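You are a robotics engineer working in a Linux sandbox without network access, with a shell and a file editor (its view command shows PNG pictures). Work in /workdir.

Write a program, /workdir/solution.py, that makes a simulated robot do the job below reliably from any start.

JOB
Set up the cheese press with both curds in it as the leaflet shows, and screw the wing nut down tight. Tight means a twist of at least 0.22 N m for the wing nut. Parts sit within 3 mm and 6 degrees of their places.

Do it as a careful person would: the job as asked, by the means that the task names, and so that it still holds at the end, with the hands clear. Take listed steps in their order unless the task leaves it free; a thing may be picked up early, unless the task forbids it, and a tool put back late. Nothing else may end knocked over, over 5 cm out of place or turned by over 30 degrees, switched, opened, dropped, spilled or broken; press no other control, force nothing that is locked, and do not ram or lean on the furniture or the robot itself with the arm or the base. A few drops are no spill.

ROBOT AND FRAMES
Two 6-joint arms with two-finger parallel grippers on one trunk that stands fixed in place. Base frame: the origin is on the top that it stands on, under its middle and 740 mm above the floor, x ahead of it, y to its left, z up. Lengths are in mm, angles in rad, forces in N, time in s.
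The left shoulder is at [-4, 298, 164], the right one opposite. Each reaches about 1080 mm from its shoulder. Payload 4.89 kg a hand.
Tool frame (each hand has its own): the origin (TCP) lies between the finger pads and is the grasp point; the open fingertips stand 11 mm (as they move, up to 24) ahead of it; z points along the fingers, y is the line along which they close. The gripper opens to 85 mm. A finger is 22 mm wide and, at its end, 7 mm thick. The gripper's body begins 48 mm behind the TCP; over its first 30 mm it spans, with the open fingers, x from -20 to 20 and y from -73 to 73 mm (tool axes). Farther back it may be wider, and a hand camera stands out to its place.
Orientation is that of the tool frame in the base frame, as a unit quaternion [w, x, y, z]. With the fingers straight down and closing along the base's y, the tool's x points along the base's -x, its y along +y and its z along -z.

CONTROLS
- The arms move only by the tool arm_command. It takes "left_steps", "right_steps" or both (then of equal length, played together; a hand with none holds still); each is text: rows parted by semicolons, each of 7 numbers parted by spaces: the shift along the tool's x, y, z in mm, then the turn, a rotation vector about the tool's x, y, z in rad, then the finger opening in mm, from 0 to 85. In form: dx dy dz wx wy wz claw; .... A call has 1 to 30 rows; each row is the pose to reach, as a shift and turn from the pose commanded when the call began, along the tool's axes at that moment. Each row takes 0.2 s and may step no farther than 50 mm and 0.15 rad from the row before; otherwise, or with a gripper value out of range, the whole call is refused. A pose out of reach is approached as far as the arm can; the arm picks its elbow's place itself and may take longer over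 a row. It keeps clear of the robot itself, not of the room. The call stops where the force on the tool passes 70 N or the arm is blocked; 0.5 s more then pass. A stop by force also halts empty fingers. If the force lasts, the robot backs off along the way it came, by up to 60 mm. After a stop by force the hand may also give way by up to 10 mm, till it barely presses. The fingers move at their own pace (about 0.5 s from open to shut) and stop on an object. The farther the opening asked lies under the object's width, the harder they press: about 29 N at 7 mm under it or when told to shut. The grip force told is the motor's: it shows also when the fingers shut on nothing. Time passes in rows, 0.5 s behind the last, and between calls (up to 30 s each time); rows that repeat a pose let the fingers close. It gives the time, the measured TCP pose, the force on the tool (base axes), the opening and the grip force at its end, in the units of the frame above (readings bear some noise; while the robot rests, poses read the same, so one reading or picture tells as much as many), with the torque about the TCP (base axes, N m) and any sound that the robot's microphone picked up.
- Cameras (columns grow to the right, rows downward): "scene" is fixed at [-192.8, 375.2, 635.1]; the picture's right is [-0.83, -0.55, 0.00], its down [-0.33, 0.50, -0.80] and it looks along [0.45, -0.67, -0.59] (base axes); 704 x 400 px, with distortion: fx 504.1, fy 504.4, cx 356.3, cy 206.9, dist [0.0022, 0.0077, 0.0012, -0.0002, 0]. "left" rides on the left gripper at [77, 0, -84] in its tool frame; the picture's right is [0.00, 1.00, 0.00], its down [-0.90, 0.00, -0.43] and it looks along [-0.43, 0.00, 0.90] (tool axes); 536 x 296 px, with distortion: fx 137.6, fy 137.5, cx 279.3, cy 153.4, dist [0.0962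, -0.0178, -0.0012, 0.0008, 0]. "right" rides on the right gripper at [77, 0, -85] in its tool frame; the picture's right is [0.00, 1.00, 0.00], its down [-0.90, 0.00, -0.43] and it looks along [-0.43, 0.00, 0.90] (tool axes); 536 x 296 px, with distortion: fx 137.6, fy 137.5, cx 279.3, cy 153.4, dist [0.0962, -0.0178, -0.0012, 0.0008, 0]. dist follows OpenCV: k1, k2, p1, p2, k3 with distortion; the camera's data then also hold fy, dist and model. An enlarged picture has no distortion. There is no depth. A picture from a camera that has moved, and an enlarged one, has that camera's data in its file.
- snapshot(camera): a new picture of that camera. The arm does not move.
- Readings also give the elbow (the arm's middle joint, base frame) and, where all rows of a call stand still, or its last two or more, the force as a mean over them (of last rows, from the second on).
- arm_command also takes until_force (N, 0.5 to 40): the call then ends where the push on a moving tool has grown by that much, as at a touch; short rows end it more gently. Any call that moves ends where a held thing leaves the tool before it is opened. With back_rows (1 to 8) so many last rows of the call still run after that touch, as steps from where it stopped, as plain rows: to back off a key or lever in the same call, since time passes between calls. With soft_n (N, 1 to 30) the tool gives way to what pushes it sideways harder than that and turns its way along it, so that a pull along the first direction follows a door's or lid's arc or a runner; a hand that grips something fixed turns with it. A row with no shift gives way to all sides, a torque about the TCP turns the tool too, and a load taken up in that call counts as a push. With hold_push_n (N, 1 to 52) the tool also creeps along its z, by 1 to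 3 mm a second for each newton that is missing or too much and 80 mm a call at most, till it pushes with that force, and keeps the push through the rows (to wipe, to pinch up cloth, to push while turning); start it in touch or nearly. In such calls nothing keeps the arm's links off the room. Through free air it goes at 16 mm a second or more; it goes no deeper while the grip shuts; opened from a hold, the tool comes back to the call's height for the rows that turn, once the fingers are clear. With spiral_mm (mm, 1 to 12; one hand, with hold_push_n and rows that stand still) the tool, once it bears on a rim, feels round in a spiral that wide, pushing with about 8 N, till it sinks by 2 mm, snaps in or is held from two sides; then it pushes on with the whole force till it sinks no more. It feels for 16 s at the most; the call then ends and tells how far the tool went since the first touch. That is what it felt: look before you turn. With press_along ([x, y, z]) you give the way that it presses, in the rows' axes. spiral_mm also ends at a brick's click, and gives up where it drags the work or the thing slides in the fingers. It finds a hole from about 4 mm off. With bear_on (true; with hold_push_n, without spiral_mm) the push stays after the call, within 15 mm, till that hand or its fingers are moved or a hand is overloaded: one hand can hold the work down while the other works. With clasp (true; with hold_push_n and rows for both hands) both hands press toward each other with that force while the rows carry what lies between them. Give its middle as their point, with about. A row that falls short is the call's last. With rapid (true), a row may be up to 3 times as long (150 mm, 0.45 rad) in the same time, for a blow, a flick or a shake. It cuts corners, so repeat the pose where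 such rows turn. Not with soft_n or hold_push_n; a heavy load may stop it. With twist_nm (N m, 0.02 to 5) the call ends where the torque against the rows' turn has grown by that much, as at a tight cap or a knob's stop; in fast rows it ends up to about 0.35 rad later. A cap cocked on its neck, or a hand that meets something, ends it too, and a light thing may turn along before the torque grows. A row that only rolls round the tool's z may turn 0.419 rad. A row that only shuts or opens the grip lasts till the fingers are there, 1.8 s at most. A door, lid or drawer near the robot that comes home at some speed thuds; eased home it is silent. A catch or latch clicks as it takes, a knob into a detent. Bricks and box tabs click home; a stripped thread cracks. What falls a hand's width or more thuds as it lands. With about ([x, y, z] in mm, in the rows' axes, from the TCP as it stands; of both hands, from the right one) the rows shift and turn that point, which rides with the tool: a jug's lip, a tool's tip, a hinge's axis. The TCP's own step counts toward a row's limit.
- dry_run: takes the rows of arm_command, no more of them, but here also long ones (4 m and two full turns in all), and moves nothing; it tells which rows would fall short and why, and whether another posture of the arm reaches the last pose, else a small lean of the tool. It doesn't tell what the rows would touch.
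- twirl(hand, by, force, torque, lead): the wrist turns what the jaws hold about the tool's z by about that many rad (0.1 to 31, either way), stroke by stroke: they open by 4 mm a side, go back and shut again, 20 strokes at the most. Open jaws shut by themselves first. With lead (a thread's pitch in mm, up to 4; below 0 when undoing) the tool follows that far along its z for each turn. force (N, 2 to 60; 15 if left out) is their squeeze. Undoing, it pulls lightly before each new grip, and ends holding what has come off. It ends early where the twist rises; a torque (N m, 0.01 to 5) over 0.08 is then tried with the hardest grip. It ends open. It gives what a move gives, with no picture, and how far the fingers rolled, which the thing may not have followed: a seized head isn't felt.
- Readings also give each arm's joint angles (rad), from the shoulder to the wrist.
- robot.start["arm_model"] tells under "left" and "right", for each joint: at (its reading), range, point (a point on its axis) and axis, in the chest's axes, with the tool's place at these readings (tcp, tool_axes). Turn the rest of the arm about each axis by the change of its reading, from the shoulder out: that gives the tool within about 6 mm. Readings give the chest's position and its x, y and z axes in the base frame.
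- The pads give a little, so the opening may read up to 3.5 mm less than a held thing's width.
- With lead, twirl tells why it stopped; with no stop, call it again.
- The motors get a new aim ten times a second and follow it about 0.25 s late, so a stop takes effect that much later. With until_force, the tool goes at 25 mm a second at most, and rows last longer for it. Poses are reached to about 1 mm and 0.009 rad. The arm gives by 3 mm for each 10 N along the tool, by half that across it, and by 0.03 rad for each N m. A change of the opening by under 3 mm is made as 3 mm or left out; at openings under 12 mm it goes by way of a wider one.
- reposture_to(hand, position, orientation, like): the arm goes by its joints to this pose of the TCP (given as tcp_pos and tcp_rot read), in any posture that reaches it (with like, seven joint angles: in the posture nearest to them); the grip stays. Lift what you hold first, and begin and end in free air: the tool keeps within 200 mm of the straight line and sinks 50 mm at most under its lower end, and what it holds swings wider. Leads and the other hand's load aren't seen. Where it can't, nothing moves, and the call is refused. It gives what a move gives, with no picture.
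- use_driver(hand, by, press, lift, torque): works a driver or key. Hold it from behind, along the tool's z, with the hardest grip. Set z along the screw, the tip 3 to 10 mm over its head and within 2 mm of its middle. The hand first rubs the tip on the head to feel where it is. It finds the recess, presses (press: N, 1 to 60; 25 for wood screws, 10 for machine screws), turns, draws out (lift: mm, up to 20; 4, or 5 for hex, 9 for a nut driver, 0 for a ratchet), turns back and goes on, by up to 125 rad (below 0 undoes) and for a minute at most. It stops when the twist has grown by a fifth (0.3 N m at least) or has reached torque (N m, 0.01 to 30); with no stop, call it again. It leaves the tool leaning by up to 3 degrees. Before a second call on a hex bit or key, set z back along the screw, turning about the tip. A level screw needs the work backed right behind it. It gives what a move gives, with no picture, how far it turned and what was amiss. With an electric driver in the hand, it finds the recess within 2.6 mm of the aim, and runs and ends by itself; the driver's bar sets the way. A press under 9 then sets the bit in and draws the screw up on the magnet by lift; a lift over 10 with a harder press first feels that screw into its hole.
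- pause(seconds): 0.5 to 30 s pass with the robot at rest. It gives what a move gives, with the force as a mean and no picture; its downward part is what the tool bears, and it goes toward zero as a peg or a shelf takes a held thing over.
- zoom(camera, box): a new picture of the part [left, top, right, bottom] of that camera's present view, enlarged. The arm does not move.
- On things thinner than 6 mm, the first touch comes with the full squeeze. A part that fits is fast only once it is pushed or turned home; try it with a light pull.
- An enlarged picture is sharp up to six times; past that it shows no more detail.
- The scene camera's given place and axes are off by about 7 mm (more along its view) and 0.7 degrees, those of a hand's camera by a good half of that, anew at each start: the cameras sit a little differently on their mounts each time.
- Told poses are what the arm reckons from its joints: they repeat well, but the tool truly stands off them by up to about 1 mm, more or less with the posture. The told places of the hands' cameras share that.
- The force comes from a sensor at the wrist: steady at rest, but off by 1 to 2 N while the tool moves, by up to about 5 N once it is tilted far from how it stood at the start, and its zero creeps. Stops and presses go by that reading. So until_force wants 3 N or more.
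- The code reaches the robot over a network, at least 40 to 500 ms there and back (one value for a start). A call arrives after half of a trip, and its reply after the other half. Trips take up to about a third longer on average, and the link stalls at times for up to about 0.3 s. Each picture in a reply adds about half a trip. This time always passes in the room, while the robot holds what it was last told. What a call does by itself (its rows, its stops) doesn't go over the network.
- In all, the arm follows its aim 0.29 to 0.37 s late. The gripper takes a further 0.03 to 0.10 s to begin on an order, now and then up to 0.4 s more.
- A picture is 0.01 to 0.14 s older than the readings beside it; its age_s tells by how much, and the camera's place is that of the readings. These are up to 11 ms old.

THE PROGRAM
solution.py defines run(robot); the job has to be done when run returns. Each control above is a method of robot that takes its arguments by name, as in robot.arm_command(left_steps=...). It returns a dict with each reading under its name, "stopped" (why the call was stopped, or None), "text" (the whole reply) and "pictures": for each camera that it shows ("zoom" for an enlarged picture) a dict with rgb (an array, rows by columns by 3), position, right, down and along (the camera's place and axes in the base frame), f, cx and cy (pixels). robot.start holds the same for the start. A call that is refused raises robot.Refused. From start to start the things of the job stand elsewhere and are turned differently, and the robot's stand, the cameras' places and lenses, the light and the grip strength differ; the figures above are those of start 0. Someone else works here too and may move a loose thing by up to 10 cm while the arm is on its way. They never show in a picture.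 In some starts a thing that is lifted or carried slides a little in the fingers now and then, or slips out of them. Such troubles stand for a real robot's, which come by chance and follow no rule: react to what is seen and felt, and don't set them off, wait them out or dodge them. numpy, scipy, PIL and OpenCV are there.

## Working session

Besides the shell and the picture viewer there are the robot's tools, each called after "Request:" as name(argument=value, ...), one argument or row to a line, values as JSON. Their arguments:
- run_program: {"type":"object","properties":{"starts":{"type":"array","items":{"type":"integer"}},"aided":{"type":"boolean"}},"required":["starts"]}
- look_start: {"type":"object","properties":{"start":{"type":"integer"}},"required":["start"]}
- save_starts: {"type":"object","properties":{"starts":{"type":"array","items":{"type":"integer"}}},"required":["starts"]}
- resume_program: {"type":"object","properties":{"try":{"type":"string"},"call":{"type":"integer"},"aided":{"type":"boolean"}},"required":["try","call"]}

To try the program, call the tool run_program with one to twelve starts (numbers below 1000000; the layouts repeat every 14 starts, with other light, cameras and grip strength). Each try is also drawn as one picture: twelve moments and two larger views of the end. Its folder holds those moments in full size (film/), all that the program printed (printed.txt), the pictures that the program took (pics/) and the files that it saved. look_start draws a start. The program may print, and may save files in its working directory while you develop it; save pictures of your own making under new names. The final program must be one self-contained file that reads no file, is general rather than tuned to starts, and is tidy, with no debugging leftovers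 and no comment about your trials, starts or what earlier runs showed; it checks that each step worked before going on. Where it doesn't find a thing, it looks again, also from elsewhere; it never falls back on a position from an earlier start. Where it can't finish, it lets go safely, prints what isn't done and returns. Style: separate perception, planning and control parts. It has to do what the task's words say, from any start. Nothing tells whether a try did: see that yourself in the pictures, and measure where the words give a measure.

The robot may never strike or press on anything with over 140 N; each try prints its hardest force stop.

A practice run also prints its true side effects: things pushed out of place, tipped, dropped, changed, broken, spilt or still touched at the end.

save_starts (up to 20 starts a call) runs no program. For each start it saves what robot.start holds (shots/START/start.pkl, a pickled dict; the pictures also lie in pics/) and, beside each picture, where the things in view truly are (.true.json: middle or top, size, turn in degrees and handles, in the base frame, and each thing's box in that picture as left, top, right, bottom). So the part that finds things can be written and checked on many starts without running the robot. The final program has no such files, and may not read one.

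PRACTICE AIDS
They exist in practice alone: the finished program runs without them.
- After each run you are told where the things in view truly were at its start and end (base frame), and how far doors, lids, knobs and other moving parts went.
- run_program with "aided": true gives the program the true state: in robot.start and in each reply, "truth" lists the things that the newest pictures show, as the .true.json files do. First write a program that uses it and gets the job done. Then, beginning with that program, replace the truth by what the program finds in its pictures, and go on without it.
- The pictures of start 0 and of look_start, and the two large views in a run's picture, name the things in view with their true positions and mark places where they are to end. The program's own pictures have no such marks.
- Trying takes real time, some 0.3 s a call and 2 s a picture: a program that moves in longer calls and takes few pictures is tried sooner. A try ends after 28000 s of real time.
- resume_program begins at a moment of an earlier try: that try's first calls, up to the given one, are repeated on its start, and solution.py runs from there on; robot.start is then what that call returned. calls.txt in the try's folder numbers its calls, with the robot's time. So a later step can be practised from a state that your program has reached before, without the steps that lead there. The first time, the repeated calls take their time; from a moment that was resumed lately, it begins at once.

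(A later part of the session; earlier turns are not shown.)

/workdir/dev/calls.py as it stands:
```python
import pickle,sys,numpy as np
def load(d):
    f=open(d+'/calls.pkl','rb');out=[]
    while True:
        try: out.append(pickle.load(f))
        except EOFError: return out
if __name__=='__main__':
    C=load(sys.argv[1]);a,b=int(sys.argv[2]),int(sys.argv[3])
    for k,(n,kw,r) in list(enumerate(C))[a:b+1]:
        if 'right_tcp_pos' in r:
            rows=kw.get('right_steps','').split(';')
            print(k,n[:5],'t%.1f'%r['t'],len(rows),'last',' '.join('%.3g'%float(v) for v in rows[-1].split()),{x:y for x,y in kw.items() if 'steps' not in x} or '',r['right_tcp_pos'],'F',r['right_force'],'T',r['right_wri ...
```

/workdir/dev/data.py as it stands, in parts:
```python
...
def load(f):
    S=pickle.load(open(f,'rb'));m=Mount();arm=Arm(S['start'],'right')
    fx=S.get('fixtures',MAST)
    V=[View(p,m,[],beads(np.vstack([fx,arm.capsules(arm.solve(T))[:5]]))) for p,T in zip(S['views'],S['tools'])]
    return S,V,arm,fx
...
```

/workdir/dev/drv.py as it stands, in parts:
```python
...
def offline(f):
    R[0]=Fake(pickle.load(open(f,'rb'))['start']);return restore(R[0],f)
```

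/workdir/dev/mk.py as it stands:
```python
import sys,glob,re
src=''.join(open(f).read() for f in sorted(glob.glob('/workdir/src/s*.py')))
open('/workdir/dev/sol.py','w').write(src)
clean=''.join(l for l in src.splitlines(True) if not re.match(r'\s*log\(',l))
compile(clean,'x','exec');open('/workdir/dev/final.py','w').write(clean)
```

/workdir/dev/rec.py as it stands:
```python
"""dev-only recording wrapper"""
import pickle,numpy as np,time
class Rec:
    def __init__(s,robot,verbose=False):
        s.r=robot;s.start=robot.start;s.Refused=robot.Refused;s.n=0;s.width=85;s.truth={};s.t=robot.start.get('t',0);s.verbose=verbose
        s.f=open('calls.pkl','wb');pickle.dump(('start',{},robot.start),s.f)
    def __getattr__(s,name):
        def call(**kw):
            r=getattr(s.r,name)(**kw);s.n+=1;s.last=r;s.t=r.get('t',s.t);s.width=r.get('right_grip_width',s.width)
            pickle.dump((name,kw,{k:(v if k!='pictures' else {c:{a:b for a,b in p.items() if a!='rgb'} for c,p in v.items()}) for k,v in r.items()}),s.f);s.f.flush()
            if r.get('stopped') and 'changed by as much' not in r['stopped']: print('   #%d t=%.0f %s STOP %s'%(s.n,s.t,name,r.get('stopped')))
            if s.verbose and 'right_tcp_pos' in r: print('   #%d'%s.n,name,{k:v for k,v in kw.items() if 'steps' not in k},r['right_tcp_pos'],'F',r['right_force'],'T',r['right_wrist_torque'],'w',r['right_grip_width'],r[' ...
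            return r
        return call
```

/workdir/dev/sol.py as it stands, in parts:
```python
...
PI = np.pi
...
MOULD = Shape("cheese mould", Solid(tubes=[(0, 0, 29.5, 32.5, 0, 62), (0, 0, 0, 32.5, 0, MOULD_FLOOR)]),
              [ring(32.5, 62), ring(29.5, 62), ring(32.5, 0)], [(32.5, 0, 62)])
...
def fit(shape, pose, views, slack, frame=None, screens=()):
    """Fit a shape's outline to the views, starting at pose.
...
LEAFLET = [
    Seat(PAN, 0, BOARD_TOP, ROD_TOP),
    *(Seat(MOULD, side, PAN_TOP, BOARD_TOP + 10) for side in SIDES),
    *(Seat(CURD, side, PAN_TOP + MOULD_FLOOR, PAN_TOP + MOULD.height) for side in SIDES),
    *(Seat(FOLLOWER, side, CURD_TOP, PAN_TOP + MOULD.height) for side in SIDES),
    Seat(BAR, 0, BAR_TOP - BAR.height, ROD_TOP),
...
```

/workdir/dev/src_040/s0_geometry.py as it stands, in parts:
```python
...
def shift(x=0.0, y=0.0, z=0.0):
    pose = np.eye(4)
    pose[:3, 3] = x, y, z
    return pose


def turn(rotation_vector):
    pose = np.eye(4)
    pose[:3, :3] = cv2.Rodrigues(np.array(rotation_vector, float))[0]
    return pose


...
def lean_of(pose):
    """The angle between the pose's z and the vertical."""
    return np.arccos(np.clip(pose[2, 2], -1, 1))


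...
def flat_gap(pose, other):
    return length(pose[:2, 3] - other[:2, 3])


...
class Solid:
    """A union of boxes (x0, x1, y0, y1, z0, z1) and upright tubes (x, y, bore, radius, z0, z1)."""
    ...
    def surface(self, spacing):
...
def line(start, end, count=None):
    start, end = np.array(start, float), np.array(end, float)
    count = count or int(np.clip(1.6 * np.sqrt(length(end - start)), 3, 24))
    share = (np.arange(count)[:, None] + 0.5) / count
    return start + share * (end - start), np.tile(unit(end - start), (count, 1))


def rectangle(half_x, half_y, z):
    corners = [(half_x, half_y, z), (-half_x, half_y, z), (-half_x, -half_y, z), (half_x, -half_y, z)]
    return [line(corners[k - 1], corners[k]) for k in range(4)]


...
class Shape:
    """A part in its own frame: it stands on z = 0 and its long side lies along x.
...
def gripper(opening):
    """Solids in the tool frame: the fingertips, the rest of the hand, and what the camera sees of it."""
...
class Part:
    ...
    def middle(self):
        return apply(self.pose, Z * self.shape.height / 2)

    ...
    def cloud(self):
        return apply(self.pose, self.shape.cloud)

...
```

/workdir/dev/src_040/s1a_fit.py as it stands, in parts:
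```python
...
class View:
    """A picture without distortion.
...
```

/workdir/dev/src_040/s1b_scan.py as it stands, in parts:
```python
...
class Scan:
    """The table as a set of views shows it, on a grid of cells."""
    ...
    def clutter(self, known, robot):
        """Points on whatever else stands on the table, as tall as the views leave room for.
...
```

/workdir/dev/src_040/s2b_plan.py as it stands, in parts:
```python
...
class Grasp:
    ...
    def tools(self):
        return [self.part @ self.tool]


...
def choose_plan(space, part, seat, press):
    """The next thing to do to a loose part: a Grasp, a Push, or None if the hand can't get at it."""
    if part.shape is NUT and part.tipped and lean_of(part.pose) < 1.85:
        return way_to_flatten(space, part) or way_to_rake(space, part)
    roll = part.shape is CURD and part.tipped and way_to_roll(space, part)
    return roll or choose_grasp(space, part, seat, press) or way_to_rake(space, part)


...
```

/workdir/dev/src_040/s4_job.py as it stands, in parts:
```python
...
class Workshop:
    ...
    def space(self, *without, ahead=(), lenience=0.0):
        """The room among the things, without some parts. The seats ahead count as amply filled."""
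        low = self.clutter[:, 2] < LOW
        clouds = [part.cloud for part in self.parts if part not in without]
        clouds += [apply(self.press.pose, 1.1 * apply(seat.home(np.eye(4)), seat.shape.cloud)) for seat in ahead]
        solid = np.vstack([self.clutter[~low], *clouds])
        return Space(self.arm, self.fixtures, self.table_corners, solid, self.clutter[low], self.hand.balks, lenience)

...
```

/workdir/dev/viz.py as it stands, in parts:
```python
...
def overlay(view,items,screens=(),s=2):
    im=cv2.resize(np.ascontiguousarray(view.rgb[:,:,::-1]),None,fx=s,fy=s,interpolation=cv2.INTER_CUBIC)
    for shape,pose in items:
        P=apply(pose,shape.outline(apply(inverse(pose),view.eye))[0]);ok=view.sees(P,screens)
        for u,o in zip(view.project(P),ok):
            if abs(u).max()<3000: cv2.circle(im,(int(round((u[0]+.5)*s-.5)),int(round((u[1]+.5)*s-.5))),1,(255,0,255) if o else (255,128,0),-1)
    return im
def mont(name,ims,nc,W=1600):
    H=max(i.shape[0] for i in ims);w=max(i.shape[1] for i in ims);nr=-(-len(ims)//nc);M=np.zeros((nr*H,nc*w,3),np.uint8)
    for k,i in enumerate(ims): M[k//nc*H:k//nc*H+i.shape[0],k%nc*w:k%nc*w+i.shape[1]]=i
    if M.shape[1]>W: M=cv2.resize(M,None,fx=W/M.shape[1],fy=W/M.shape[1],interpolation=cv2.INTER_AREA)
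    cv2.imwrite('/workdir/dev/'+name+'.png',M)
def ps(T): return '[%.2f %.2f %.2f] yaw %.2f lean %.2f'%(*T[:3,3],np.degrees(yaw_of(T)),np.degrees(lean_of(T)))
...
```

View /workdir/runs/040_start106/v115_refit_mould.jpg

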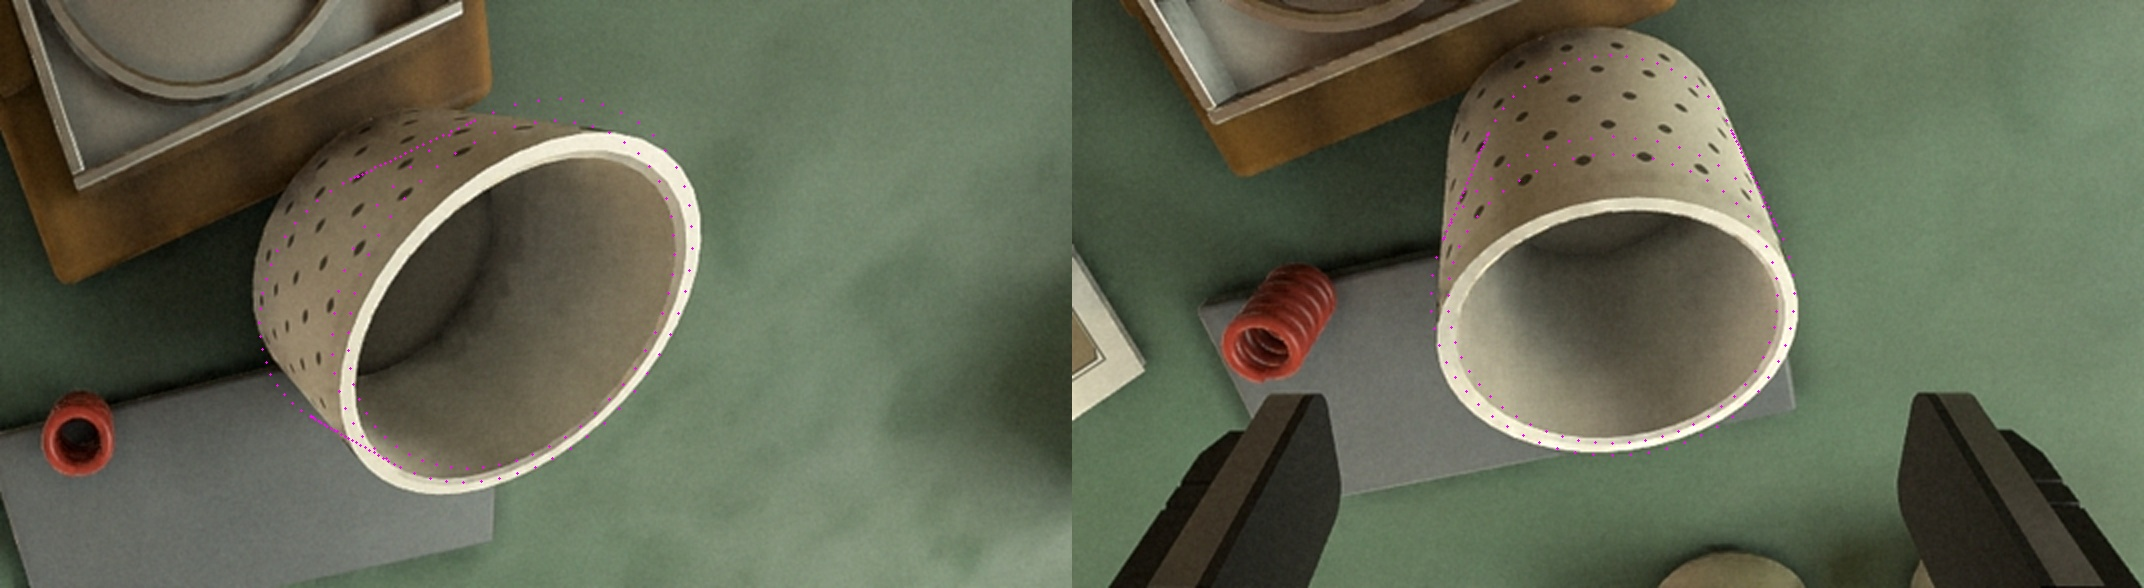

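```bash
cd /workdir/dev; cat > x1.py <<'EOF'
from drv import *
import time
w=offline('../runs/040_start106/state_111_stock.pkl')
scan=Scan(w.overview,w.table)
m=[p for p in w.loose if p.shape is MOULD][1]
scr=[p.screen for p in w.parts if p is not m and flat_gap(p.pose,m.pose)<170]
print(m.middle)
for sl in ([2.5,2.5,3,.12,.12,0],[4,4,4,.15,.15,0],[5,5,4,.2,.2,0]):
    t=time.time();p=m.pose
    for k in range(2):
        p,q=fit(MOULD,p,w.overview,sl,screens=scr)
        print(sl,k,Part(MOULD,p).middle.round(1),np.degrees(lean_of(p)).round(1),round(q,2),round(time.time()-t,1))
tag,name,pose,err,vs=pickle.load(open('../runs/040_start106/v115_refit_mould.pkl','rb'))
views=[View(p,w.mount,[(gripper(85)[2],s[0])]) for p,s,wd in vs]
for sl in ([2.5,2.5,1.5,.12,.12,0],[4,4,4,.15,.15,0],[10,10,4,.15,.15,0],[20,20,4,.15,.15,0]):
    t=time.time();p=m.pose
    for k in range(2):
        p,q=fit(MOULD,p,views,sl if k==0 else [2.5,2.5,1.5,.05,.05,0],screens=scr)
        print(sl,k,Part(MOULD,p).middle.round(1),np.degrees(lean_of(p)).round(1),round(q,2),round(time.time()-t,1))
EOF
python3 mk.py; python3 x1.py
```

```text
[361.43 -60.68  42.27]
[2.5, 2.5, 3, 0.12, 0.12, 0] 0 [362.3 -68.   46.2] 15.9 0.83 0.3
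[2.5, 2.5, 3, 0.12, 0.12, 0] 1 [362.3 -68.3  46.4] 16.4 0.86 0.5
[4, 4, 4, 0.15, 0.15, 0] 0 [362.3 -68.1  46.2] 16.2 0.83 0.3
[4, 4, 4, 0.15, 0.15, 0] 1 [362.3 -68.3  46.4] 16.4 0.86 0.5
[5, 5, 4, 0.2, 0.2, 0] 0 [362.2 -68.1  46.3] 16.2 0.84 0.3
[5, 5, 4, 0.2, 0.2, 0] 1 [362.3 -68.3  46.4] 16.4 0.86 0.5
[2.5, 2.5, 1.5, 0.12, 0.12, 0] 0 [361.9 -68.   45.5] 15.6 0.73 0.1
[2.5, 2.5, 1.5, 0.12, 0.12, 0] 1 [362.1 -68.4  46. ] 16.0 0.74 0.2
[4, 4, 4, 0.15, 0.15, 0] 0 [362.  -68.2  45.7] 15.8 0.73 0.1
[4, 4, 4, 0.15, 0.15, 0] 1 [362.1 -68.4  46. ] 16.0 0.74 0.2
[10, 10, 4, 0.15, 0.15, 0] 0 [362.3 -69.1  44.4] 14.3 0.5 0.1
[10, 10, 4, 0.15, 0.15, 0] 1 [362.1 -68.4  45.9] 16.0 0.74 0.2
[20, 20, 4, 0.15, 0.15, 0] 0 [362.  -68.2  45.8] 15.8 0.73 0.1
[20, 20, 4, 0.15, 0.15, 0] 1 [362.1 -68.4  46. ] 16.0 0.74 0.2
```

View /workdir/runs/040_start99/film.png

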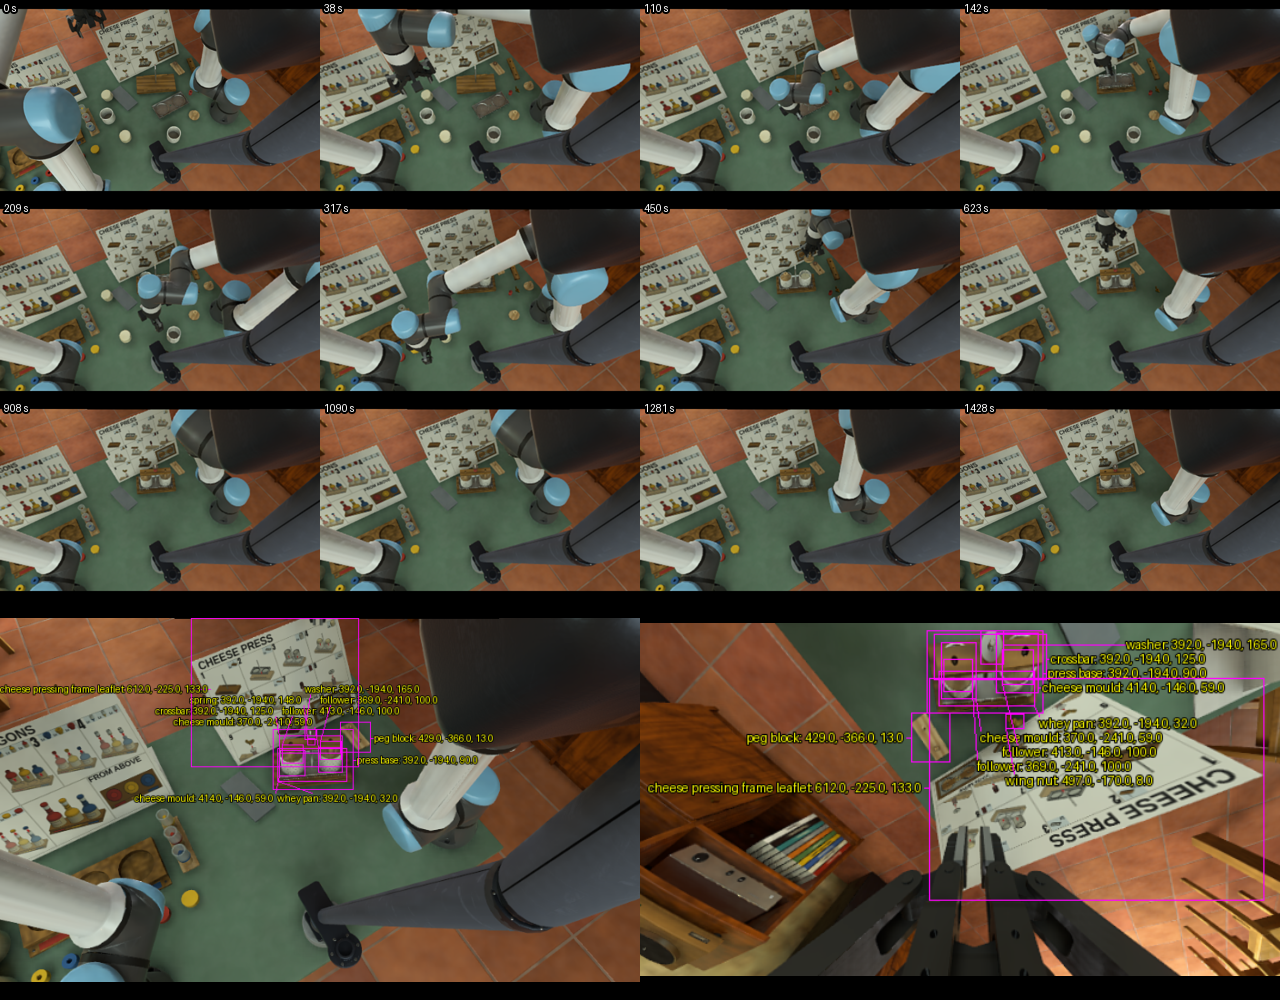

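```bash
cd /workdir/dev; cat data.py viz.py; cat u12.py | head -70; ls ../runs/040_start99/*.pkl | grep state
```

```text
from viz import *
FILES=sorted(glob.glob('/workdir/runs/019_start*/survey.pkl'))+['/workdir/runs/016_start9/survey.pkl','/workdir/runs/015_start11/survey.pkl']
def tag(f): return f.split('start')[-1].split('/')[0]
def truth_all(S):
    out={}
    for v in S['views']:
        for t in v['truth'] or []: out[(t['name'],tuple(np.round(np.array(t['centre'])/8)))]=t
    return list(out.values())
def load(f):
    S=pickle.load(open(f,'rb'));m=Mount();arm=Arm(S['start'],'right')
    fx=S.get('fixtures',MAST)
    V=[View(p,m,[],beads(np.vstack([fx,arm.capsules(arm.solve(T))[:5]]))) for p,T in zip(S['views'],S['tools'])]
    return S,V,arm,fx
N2=dict(NAMES);N2['peg block']=PEG_BLOCK;N2['curd slate']=SLATE
import sys; sys.path.insert(0,'/workdir/dev')
from sol import *
import pickle,glob,time
np.set_printoptions(precision=2,suppress=True,linewidth=170)
def overlay(view,items,screens=(),s=2):
    im=cv2.resize(np.ascontiguousarray(view.rgb[:,:,::-1]),None,fx=s,fy=s,interpolation=cv2.INTER_CUBIC)
    for shape,pose in items:
        P=apply(pose,shape.outline(apply(inverse(pose),view.eye))[0]);ok=view.sees(P,screens)
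        for u,o in zip(view.project(P),ok):
            if abs(u).max()<3000: cv2.circle(im,(int(round((u[0]+.5)*s-.5)),int(round((u[1]+.5)*s-.5))),1,(255,0,255) if o else (255,128,0),-1)
    return im
def mont(name,ims,nc,W=1600):
    H=max(i.shape[0] for i in ims);w=max(i.shape[1] for i in ims);nr=-(-len(ims)//nc);M=np.zeros((nr*H,nc*w,3),np.uint8)
    for k,i in enumerate(ims): M[k//nc*H:k//nc*H+i.shape[0],k%nc*w:k%nc*w+i.shape[1]]=i
    if M.shape[1]>W: M=cv2.resize(M,None,fx=W/M.shape[1],fy=W/M.shape[1],interpolation=cv2.INTER_AREA)
    cv2.imwrite('/workdir/dev/'+name+'.png',M)
def ps(T): return '[%.2f %.2f %.2f] yaw %.2f lean %.2f'%(*T[:3,3],np.degrees(yaw_of(T)),np.degrees(lean_of(T)))
NAMES={s.name:s for s in(PRESS,PAN,MOULD,CURD,FOLLOWER,BAR,SPRING,WASHER,NUT)}
def truth_parts(views):
    out={}
    for v in views:
        for t in v['truth'] or []:
            if t['name'] in NAMES:
                k=[k for k in out if k[0]==t['name'] and length(np.array(k[1])-t['centre'])<8]
                out[k[0] if k else (t['name'],tuple(t['centre']))]=t
    return [(NAMES[t['name']],placed([*t['centre'][:2],t['centre'][2]-t['size'][2]/2],np.radians(t['yaw'])),t) for t in out.values()]
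"""tipped parts at random places: does the planner right and seat them?"""
from kin import *
rs=np.random.default_rng(int(sys.argv[1]));TAGS='28 29 30 31 32 33 34 35 36 38 40 41 9 11'.split()
KINDS=dict(nutA=(NUT,X*2.12,0),nutB=(NUT,X*PI/2,0),nutR=(NUT,X*PI/2,.33),curd=(CURD,Y*PI/2,0),mould=(MOULD,Y*PI/2,0),inv=(MOULD,Y*PI,0),foll=(FOLLOWER,Y*2.046,0),spring=(SPRING,Y*PI/2,0))
for kind in sys.argv[3:]:
  for n in range(int(sys.argv[2])):
    shape,fall,roll=KINDS[kind];t=rs.choice(TAGS);w=make(t,0);seat=last_seat(shape)
    for s in seats_before(shape):
        w.built[s]=Part(s.shape,s.home(w.press.pose));w.loose.remove(next(p for p in w.loose if p.shape is s.shape))
    p=next(p for p in w.loose if p.shape is shape);other=cKDTree(np.vstack([w.clutter]+[q.cloud for q in w.parts if q is not p])[:,:2]);a=p.pose[:3,3].copy()
    for _ in range(500):
        xy=a+(w.press.pose[:3,3]-a)*rs.uniform(0,1)+rs.normal(size=3)*40;T=turn(Z*rs.uniform(0,2*PI))@turn(fall)@turn(Z*roll*rs.choice([-1,1]));q=Part(shape,T)
        T=shift(xy[0]-q.middle[0],xy[1]-q.middle[1],-q.underside)@T;c=apply(T,shape.cloud)[:,:2]
        if other.query(c)[0].min()>6 and length(c-[60,-420]).min()>80 and length(c).min()>60: break
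    p.pose=T;NOTES.clear();t0=time.time();res='ok';at=p.middle.round()[:2];gap=other.query(c)[0].min()
    try: w.fit_part(seat)
    except Trouble as e: res='FAIL %s'%e
    print(kind,t,at,'gap %.0f foot %.0f'%(gap,length(at-[60,-420])),res,'%.0fs'%(time.time()-t0),'|',' ; '.join(re.sub(r'grasp [a-z ]*Hold\(.*bite=([\d.]+), cost=([\d.]+), aside=([-\d.]+).*?\)',r'b\1 c\2 a\3',re.sub(r'\[.*\]','',n)) for n in NOTES),flush=True)
../runs/040_start99/state_031_stock.pkl
../runs/040_start99/state_043_mount.pkl
../runs/040_start99/state_070_built.pkl
../runs/040_start99/state_094_built.pkl
../runs/040_start99/state_121_built.pkl
../runs/040_start99/state_153_built.pkl
../runs/040_start99/state_185_built.pkl
../runs/040_start99/state_211_built.pkl
../runs/040_start99/state_239_built.pkl
../runs/040_start99/state_266_built.pkl
../runs/040_start99/state_292_built.pkl
../runs/040_start99/state_317_built.pkl
../runs/040_start99/state_334_trouble.pkl
../runs/040_start99/state_363_stock.pkl
../runs/040_start99/state_363_trouble.pkl
../runs/040_start99/state_391_stock.pkl
../runs/040_start99/state_391_trouble.pkl
../runs/040_start99/state_419_stock.pkl
../runs/040_start99/state_419_trouble.pkl
../runs/040_start99/state_447_stock.pkl
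../runs/040_start99/state_447_trouble.pkl
../runs/040_start99/state_475_stock.pkl
../runs/040_start99/state_475_trouble.pkl
../runs/040_start99/state_503_stock.pkl
../runs/040_start99/state_503_trouble.pkl
../runs/040_start99/state_531_stock.pkl
../runs/040_start99/state_531_trouble.pkl
../runs/040_start99/state_559_stock.pkl
../runs/040_start99/state_559_trouble.pkl
../runs/040_start99/state_587_stock.pkl
../runs/040_start99/state_587_trouble.pkl
../runs/040_start99/state_615_stock.pkl
../runs/040_start99/state_615_trouble.pkl
../runs/040_start99/state_643_stock.pkl
../runs/040_start99/state_643_trouble.pkl
../runs/040_start99/state_671_stock.pkl
../runs/040_start99/state_671_trouble.pkl
../runs/040_start99/state_699_stock.pkl
../runs/040_start99/state_699_trouble.pkl
```

```bash
cd /workdir/dev; cat > x2.py <<'EOF'
from drv import *
import time
w=offline('../runs/040_start99/state_363_stock.pkl')
CARD=Shape("leaflet",Solid([(-163,163,-210,210,0,1)]),rectangle(163,210,1),period=PI)
CARD.cloud=CARD.solid.surface(8.4)
pose=shift(612,-225,133)@turn(-Y*np.radians(54))
card=Part(CARD,pose);print(card.cloud.min(0),card.cloud.max(0),len(card.cloud),len(w.clutter))
scr=[p.screen for p in w.parts]
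t=time.time()
for sl in ([5,5,2,0,.02,.02],[2,2,1,0,.01,.01]):
    pose,q=fit(CARD,pose,w.overview,sl,screens=scr);print(ps(pose),q,time.time()-t)
card.pose=pose
mont('out',[overlay(v,[(CARD,pose)],scr,1) for v in w.overview],3)
keep=~((w.clutter[:,0]>505)&(abs(w.clutter[:,1]+225)<225));print(keep.sum())
w.clutter=w.clutter[keep];w.props.append(card)
nut=w.loose[0];print(nut.middle,np.degrees(lean_of(nut.pose)),nut.pose)
for less in (0,2.5):
    t=time.time();p=choose_plan(w.space(nut,lenience=less),nut,LEAFLET[-1],w.press.pose);print(less,time.time()-t,p and (type(p).__name__,p.cost,p.tools[0]))
EOF
python3 x2.py
```

```text
[ 515.38 -435.      1.13] [707.81 -15.   265.46] 4080 13759
[609.13 -225.34 138.76] yaw 1.09 lean 55.41 0.5964936387837212 0.17008543014526367
[608.88 -225.50 139.47] yaw 1.10 lean 55.52 0.6034308353251454 0.31012964248657227
6543
[ 497.59 -170.9     7.77] 118.94583579978008 [[   0.77    0.3    -0.56  503.7 ]
 [   0.64   -0.38    0.67 -178.17]
 [  -0.01   -0.87   -0.48   13.03]
 [   0.      0.      0.      1.  ]]
0 2.2074997425079346 None
2.5 2.355849266052246 None
```

View /workdir/dev/out.png

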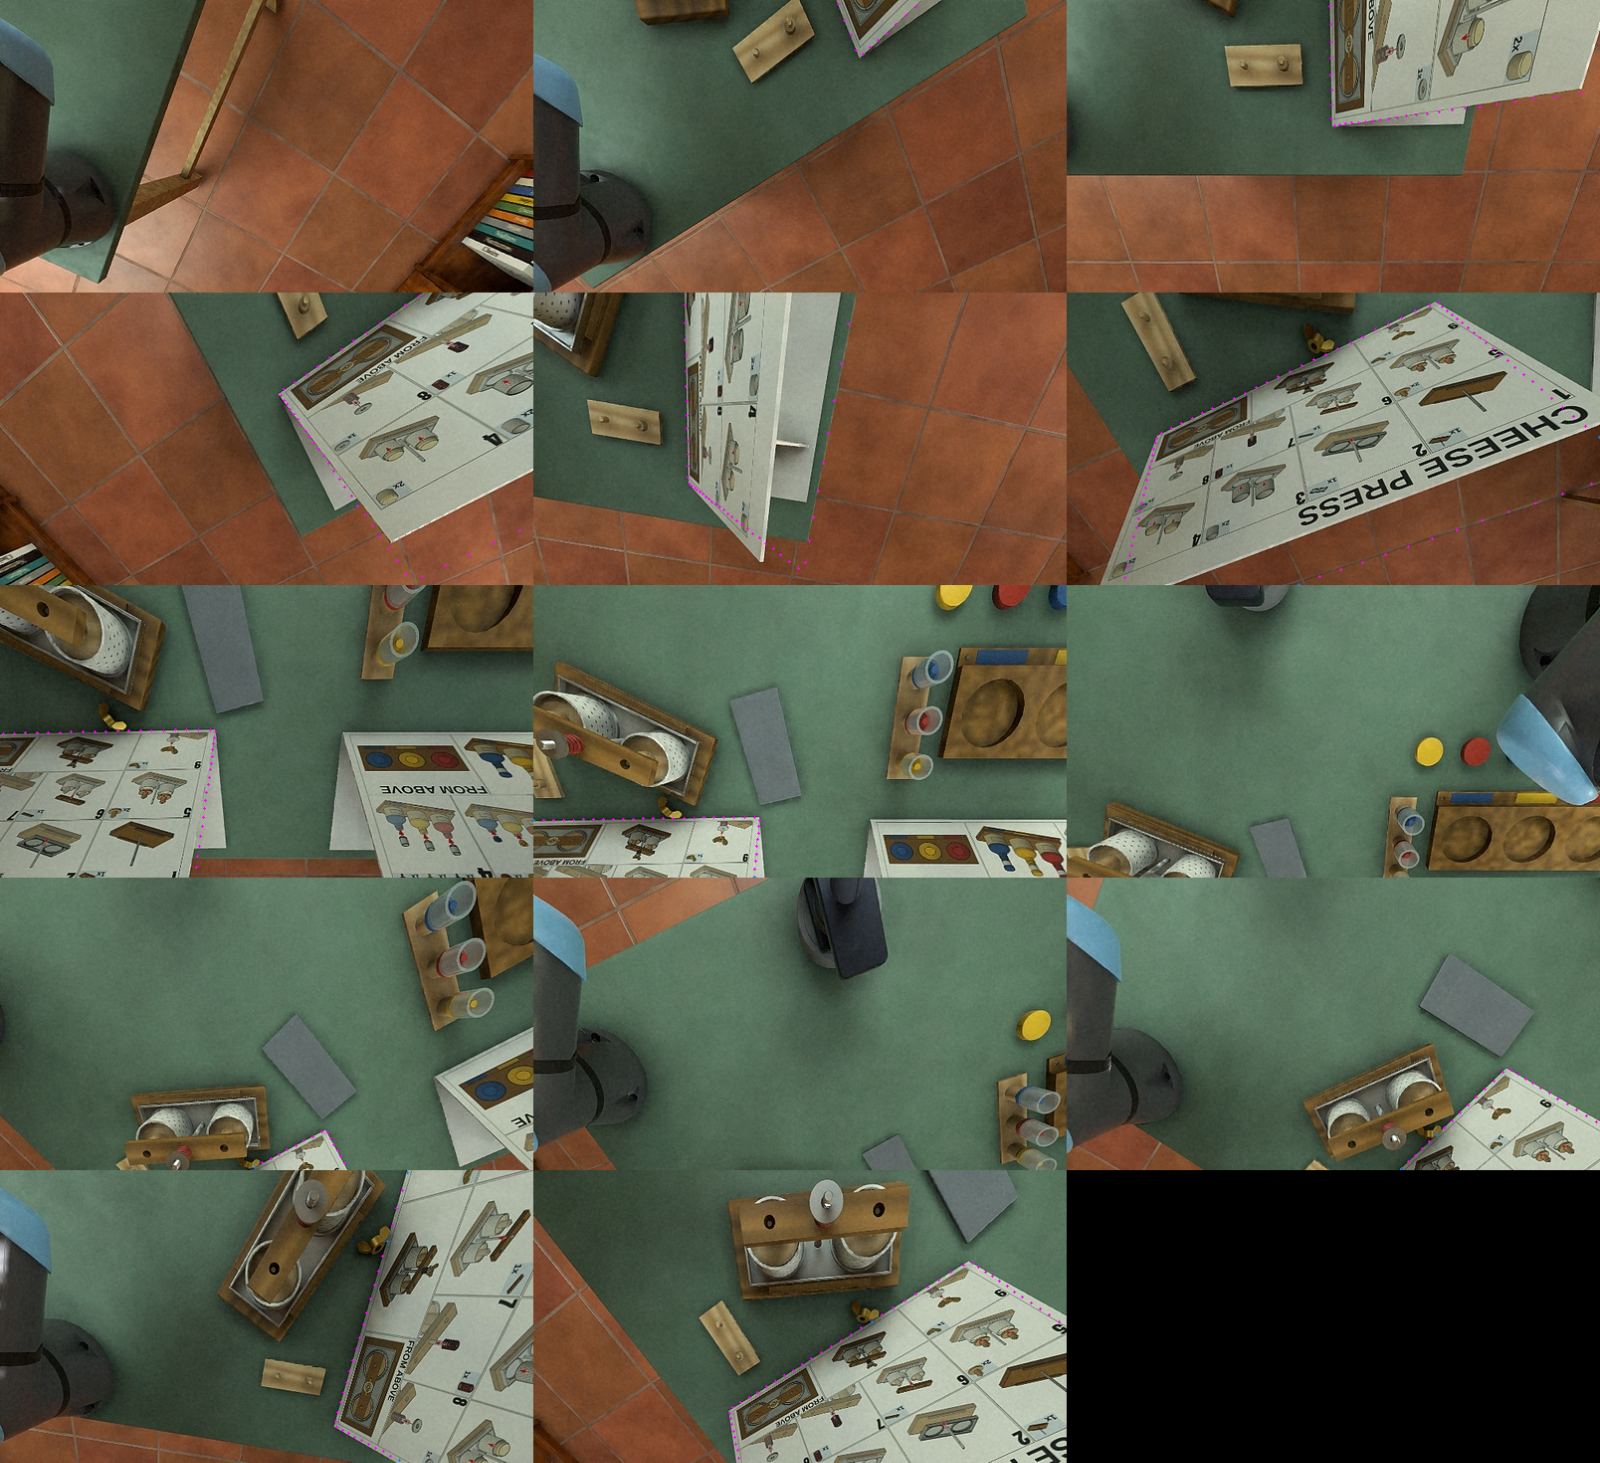

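```bash
cd /workdir/dev; cat > x3.py <<'EOF'
from drv import *
import time
w=offline('../runs/040_start99/state_363_stock.pkl')
scr=[p.screen for p in w.parts]
res=[]
for ang in (60,65,68,70,72,75,78,80):
    L=264/np.sin(np.radians(ang))
    CARD=Shape("leaflet",Solid([(0,L,-210,210,-3,0)]),[line(a,b) for a,b in (((0,-210,0),(0,210,0)),((L,-210,0),(L,210,0)),((0,-210,0),(L,-210,0)),((0,210,0),(L,210,0)))],period=2*PI)
    pose=shift(516,-225,2)@turn(Z*0.015)@turn(-Y*np.radians(ang))
    for sl in ([2,2,1,0,.02,.01],[1,1,1,0,.01,.005]):
        pose,q=fit(CARD,pose,w.overview,sl,shift(*pose[:3,3]),screens=scr)
    print(ang,L,ps(pose),q);res.append((q,ang,CARD,pose))
q,ang,CARD,pose=max(res,key=lambda r:r[0])
mont('out',[overlay(v,[(CARD,pose)],scr,1) for v in w.overview[2:8]],3)
EOF
python3 x3.py
```

```text
60 304.8409421321224 [515.84 -228.05 4.33] yaw 1.12 lean 60.17 0.8119346358489085
65 291.2917706060978 [515.87 -227.91 4.67] yaw 0.95 lean 60.12 0.7632331931232266
68 284.73317206688205 [516.15 -228.85 3.49] yaw 0.97 lean 64.72 0.5506778033346722
70 280.9429319336408 [515.95 -229.17 4.29] yaw 1.03 lean 68.55 0.5059942329423756
72 277.58602719890257 [516.02 -229.64 3.98] yaw 1.02 lean 70.04 0.5231678834177262
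75 273.31291162826193 [515.98 -229.46 4.51] yaw 1.08 lean 74.48 0.5286060759686375
78 269.8979170443678 [516.30 -228.89 3.11] yaw 1.06 lean 77.79 0.503867997076461
80 268.0726255378367 [516.28 -228.97 3.17] yaw 0.92 lean 77.78 0.5065138796992196
```

View /workdir/dev/out.png

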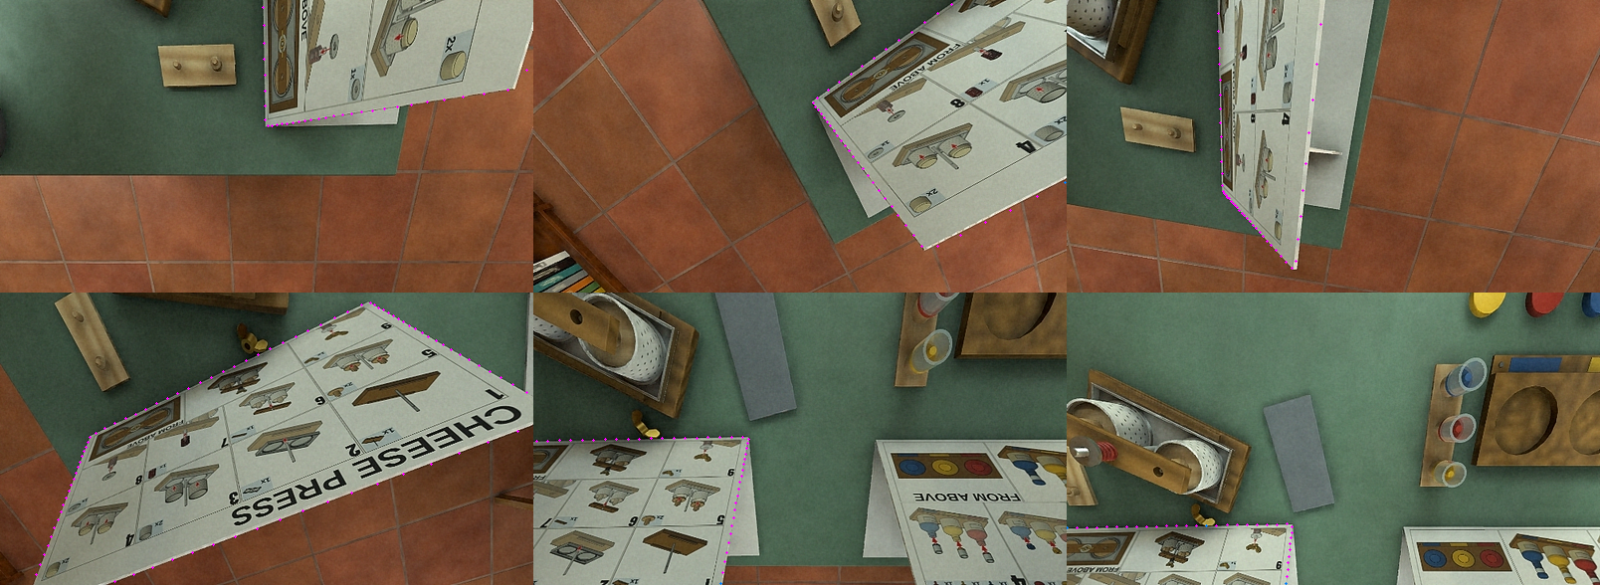

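```bash
cd /workdir/dev; grep -n -v "^   t=" ../runs/040_start99/log.txt | awk -F'[][#]' '$3>=317 && $3<=340' | cut -c1-200; python3 calls.py ../runs/040_start99 324 336 | cut -c1-260; cat slips2.py
```

```text
160:[#317] refit washer 2 [-0.53 -0.13 -0.43] 0.00 0.24 0.76
161:[#317] confirm [-0.53 -0.13 -0.43] True
162:[#317] built washer
164:[#317] grasp wing nut Hold(width=18, opening=36, point=(0, 0, 9), bite=2, cost=1, aside=0.0, heading=0.0, roll=0.15) 14.32 3.05 True
165:[#322] refit wing nut 2 [-0.44  0.63 -1.02] -0.33 0.00 0.64
166:[#326] held [ 0.11 -0.4  -0.18] [-0.02 -0.09 -0.11] 0.62
167:[#326] load wing nut [-0.   -0.39 -0.  ] [-0.02 -0.09 -0.11] -0.22 0.62 0.62
168:[#328] held [ 0.08  0.01 -0.08] [-0.08  0.05 -0.01] 0.60
169:[#328] load wing nut [ 0.07  0.03 -0.08] [-0.08  0.05 -0.01] -0.22 0.60 0.59
170:[#333] refit rod 2 [-0.21  0.17 -0.48] 0.00 0.00 0.43
171:[#334] trouble
324 arm_c t640.6 10 last -0.0126 0.148 35 -0.00024 -0.00057 0.00019 36 {'until_force': 4.0} [244.8, -376.1, 31.2] F [0.3, -0.8, -0.6] T [0.13, 0.05, 0.01] w 36.5 0.0 
325 arm_c t641.9 2 last 0 0 0 0 0 0 10  [244.7, -376.1, 31.2] F [0.4, -0.6, -0.6] T [0.1, 0.06, 0.02] w 18.0 32.6 
327 arm_c t643.9 5 last -3.96 0 -15.5 0 0 0 10  [244.4, -375.9, 46.5] F [0.7, -0.6, -1.4] T [0.12, 0.13, -0.01] w 18.0 32.6 
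329 arm_c t651.2 27 last 132 -250 -213 -0.706 0.0345 -2.95 10  [455.0, -149.9, 220.6] F [-0.7, -0.5, 0.1] T [0.05, -0.07, -0.01] w 18.0 31.5 
330 arm_c t652.7 4 last 0.884 28.3 -4.34 -0.0239 -0.0243 -0.191 10  [459.5, -122.0, 225.0] F [-0.6, -0.6, -0.1] T [0.06, -0.06, -0.01] w 18.0 31.2 
332 arm_c t655.1 7 last 0.0958 -150 -0.425 -0.00081 -0.00077 2e-05 10  [452.7, -271.9, 225.3] F [-0.2, 0.2, 0.0] T [-0.06, 0.01, -0.03] w 18.0 32.0 
334 arm_c t657.1 6 last 68.5 75.2 -15.2 -0.00021 -0.00032 5e-05 10  [386.1, -194.2, 223.8] F [-0.1, 0.0, 0.6] T [-0.02, 0.01, -0.02] w 9.3 0.0 stopped in row 6 (
335 arm_c t659.2 7 last -6.11 -0.0754 -24.2 0 0 0 10  [386.5, -194.2, 248.9] F [-0.4, -0.1, -0.5] T [-0.02, -0.05, -0.03] w 9.3 0.1 
336 arm_c t664.6 23 last 105 -518 -161 0.315 0.0933 2.56 10  [224.6, -705.7, 380.6] F [0.6, 0.2, -0.4] T [-0.03, 0.1, 0.0] w 9.3 0.1 
import sys,re,glob,numpy as np
from calls import load
for d in sorted(glob.glob('../runs/02[5-9]_*')+glob.glob('../runs/03[0138]_*')+glob.glob('../runs/04*_*')):
    try: C=load(d);L=open(d+'/log.txt').read().splitlines();P=open(d+'/printed.txt').read()
    except Exception: continue
    done=set()
    for m in re.finditer(r'Trouble: ([^\n]*(?:slipped|between the fingers)[^\n]*)\n\[#(\d+)',P):
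        k=int(m[2]);num=lambda l:int(l[2:].split(']')[0])
        g=[l for l in L if '] grasp' in l and num(l)<=k]
        if not g or k>=len(C): continue
        name=g[-1].split('grasp ')[1].split(' Hold')[0];k0=num(g[-1])
        if name in done: continue
        done.add(name)
        ld=[num(l) for l in L if '] load' in l and k0<num(l)<=k]
        if not ld: continue
        ev=[j for j in range(ld[0],k+1) if 'left the tool' in (C[j][2].get('stopped') or '')]
        if not ev: continue
        j=ev[-1];r=C[j][2];p=np.array(r['right_tcp_pos']);t0=[C[i][2]['t'] for i in range(ld[0],0,-1) if 't' in C[i][2]][0]
        st=[l for l in L if '] stock' in l and num(l)>k][:1];pr=[l for l in L if '] stock' in l and num(l)<=k][-1:]
        c=np.array(eval(re.findall(r"press base', (\[[^\]]*\])",pr[0])[0])) if pr else p*0
        print(d[-11:],'#%d'%j,name,'%.0fs'%(r['t']-t0),'move',sum(C[i][0]=='arm_command' for i in range(ld[0],j+1)),'z %.0f'%p[2],'rod %.0f'%np.hypot(*(p-c)[:2]),[(np.round(np.array(eval(a))-[*c[:2],0]).astype(int).tolist(),b) for a,b in re.findall(r"\('%s', (\[[^\]]*\]), (\d+)"%name,st[0])] if st else '')
```

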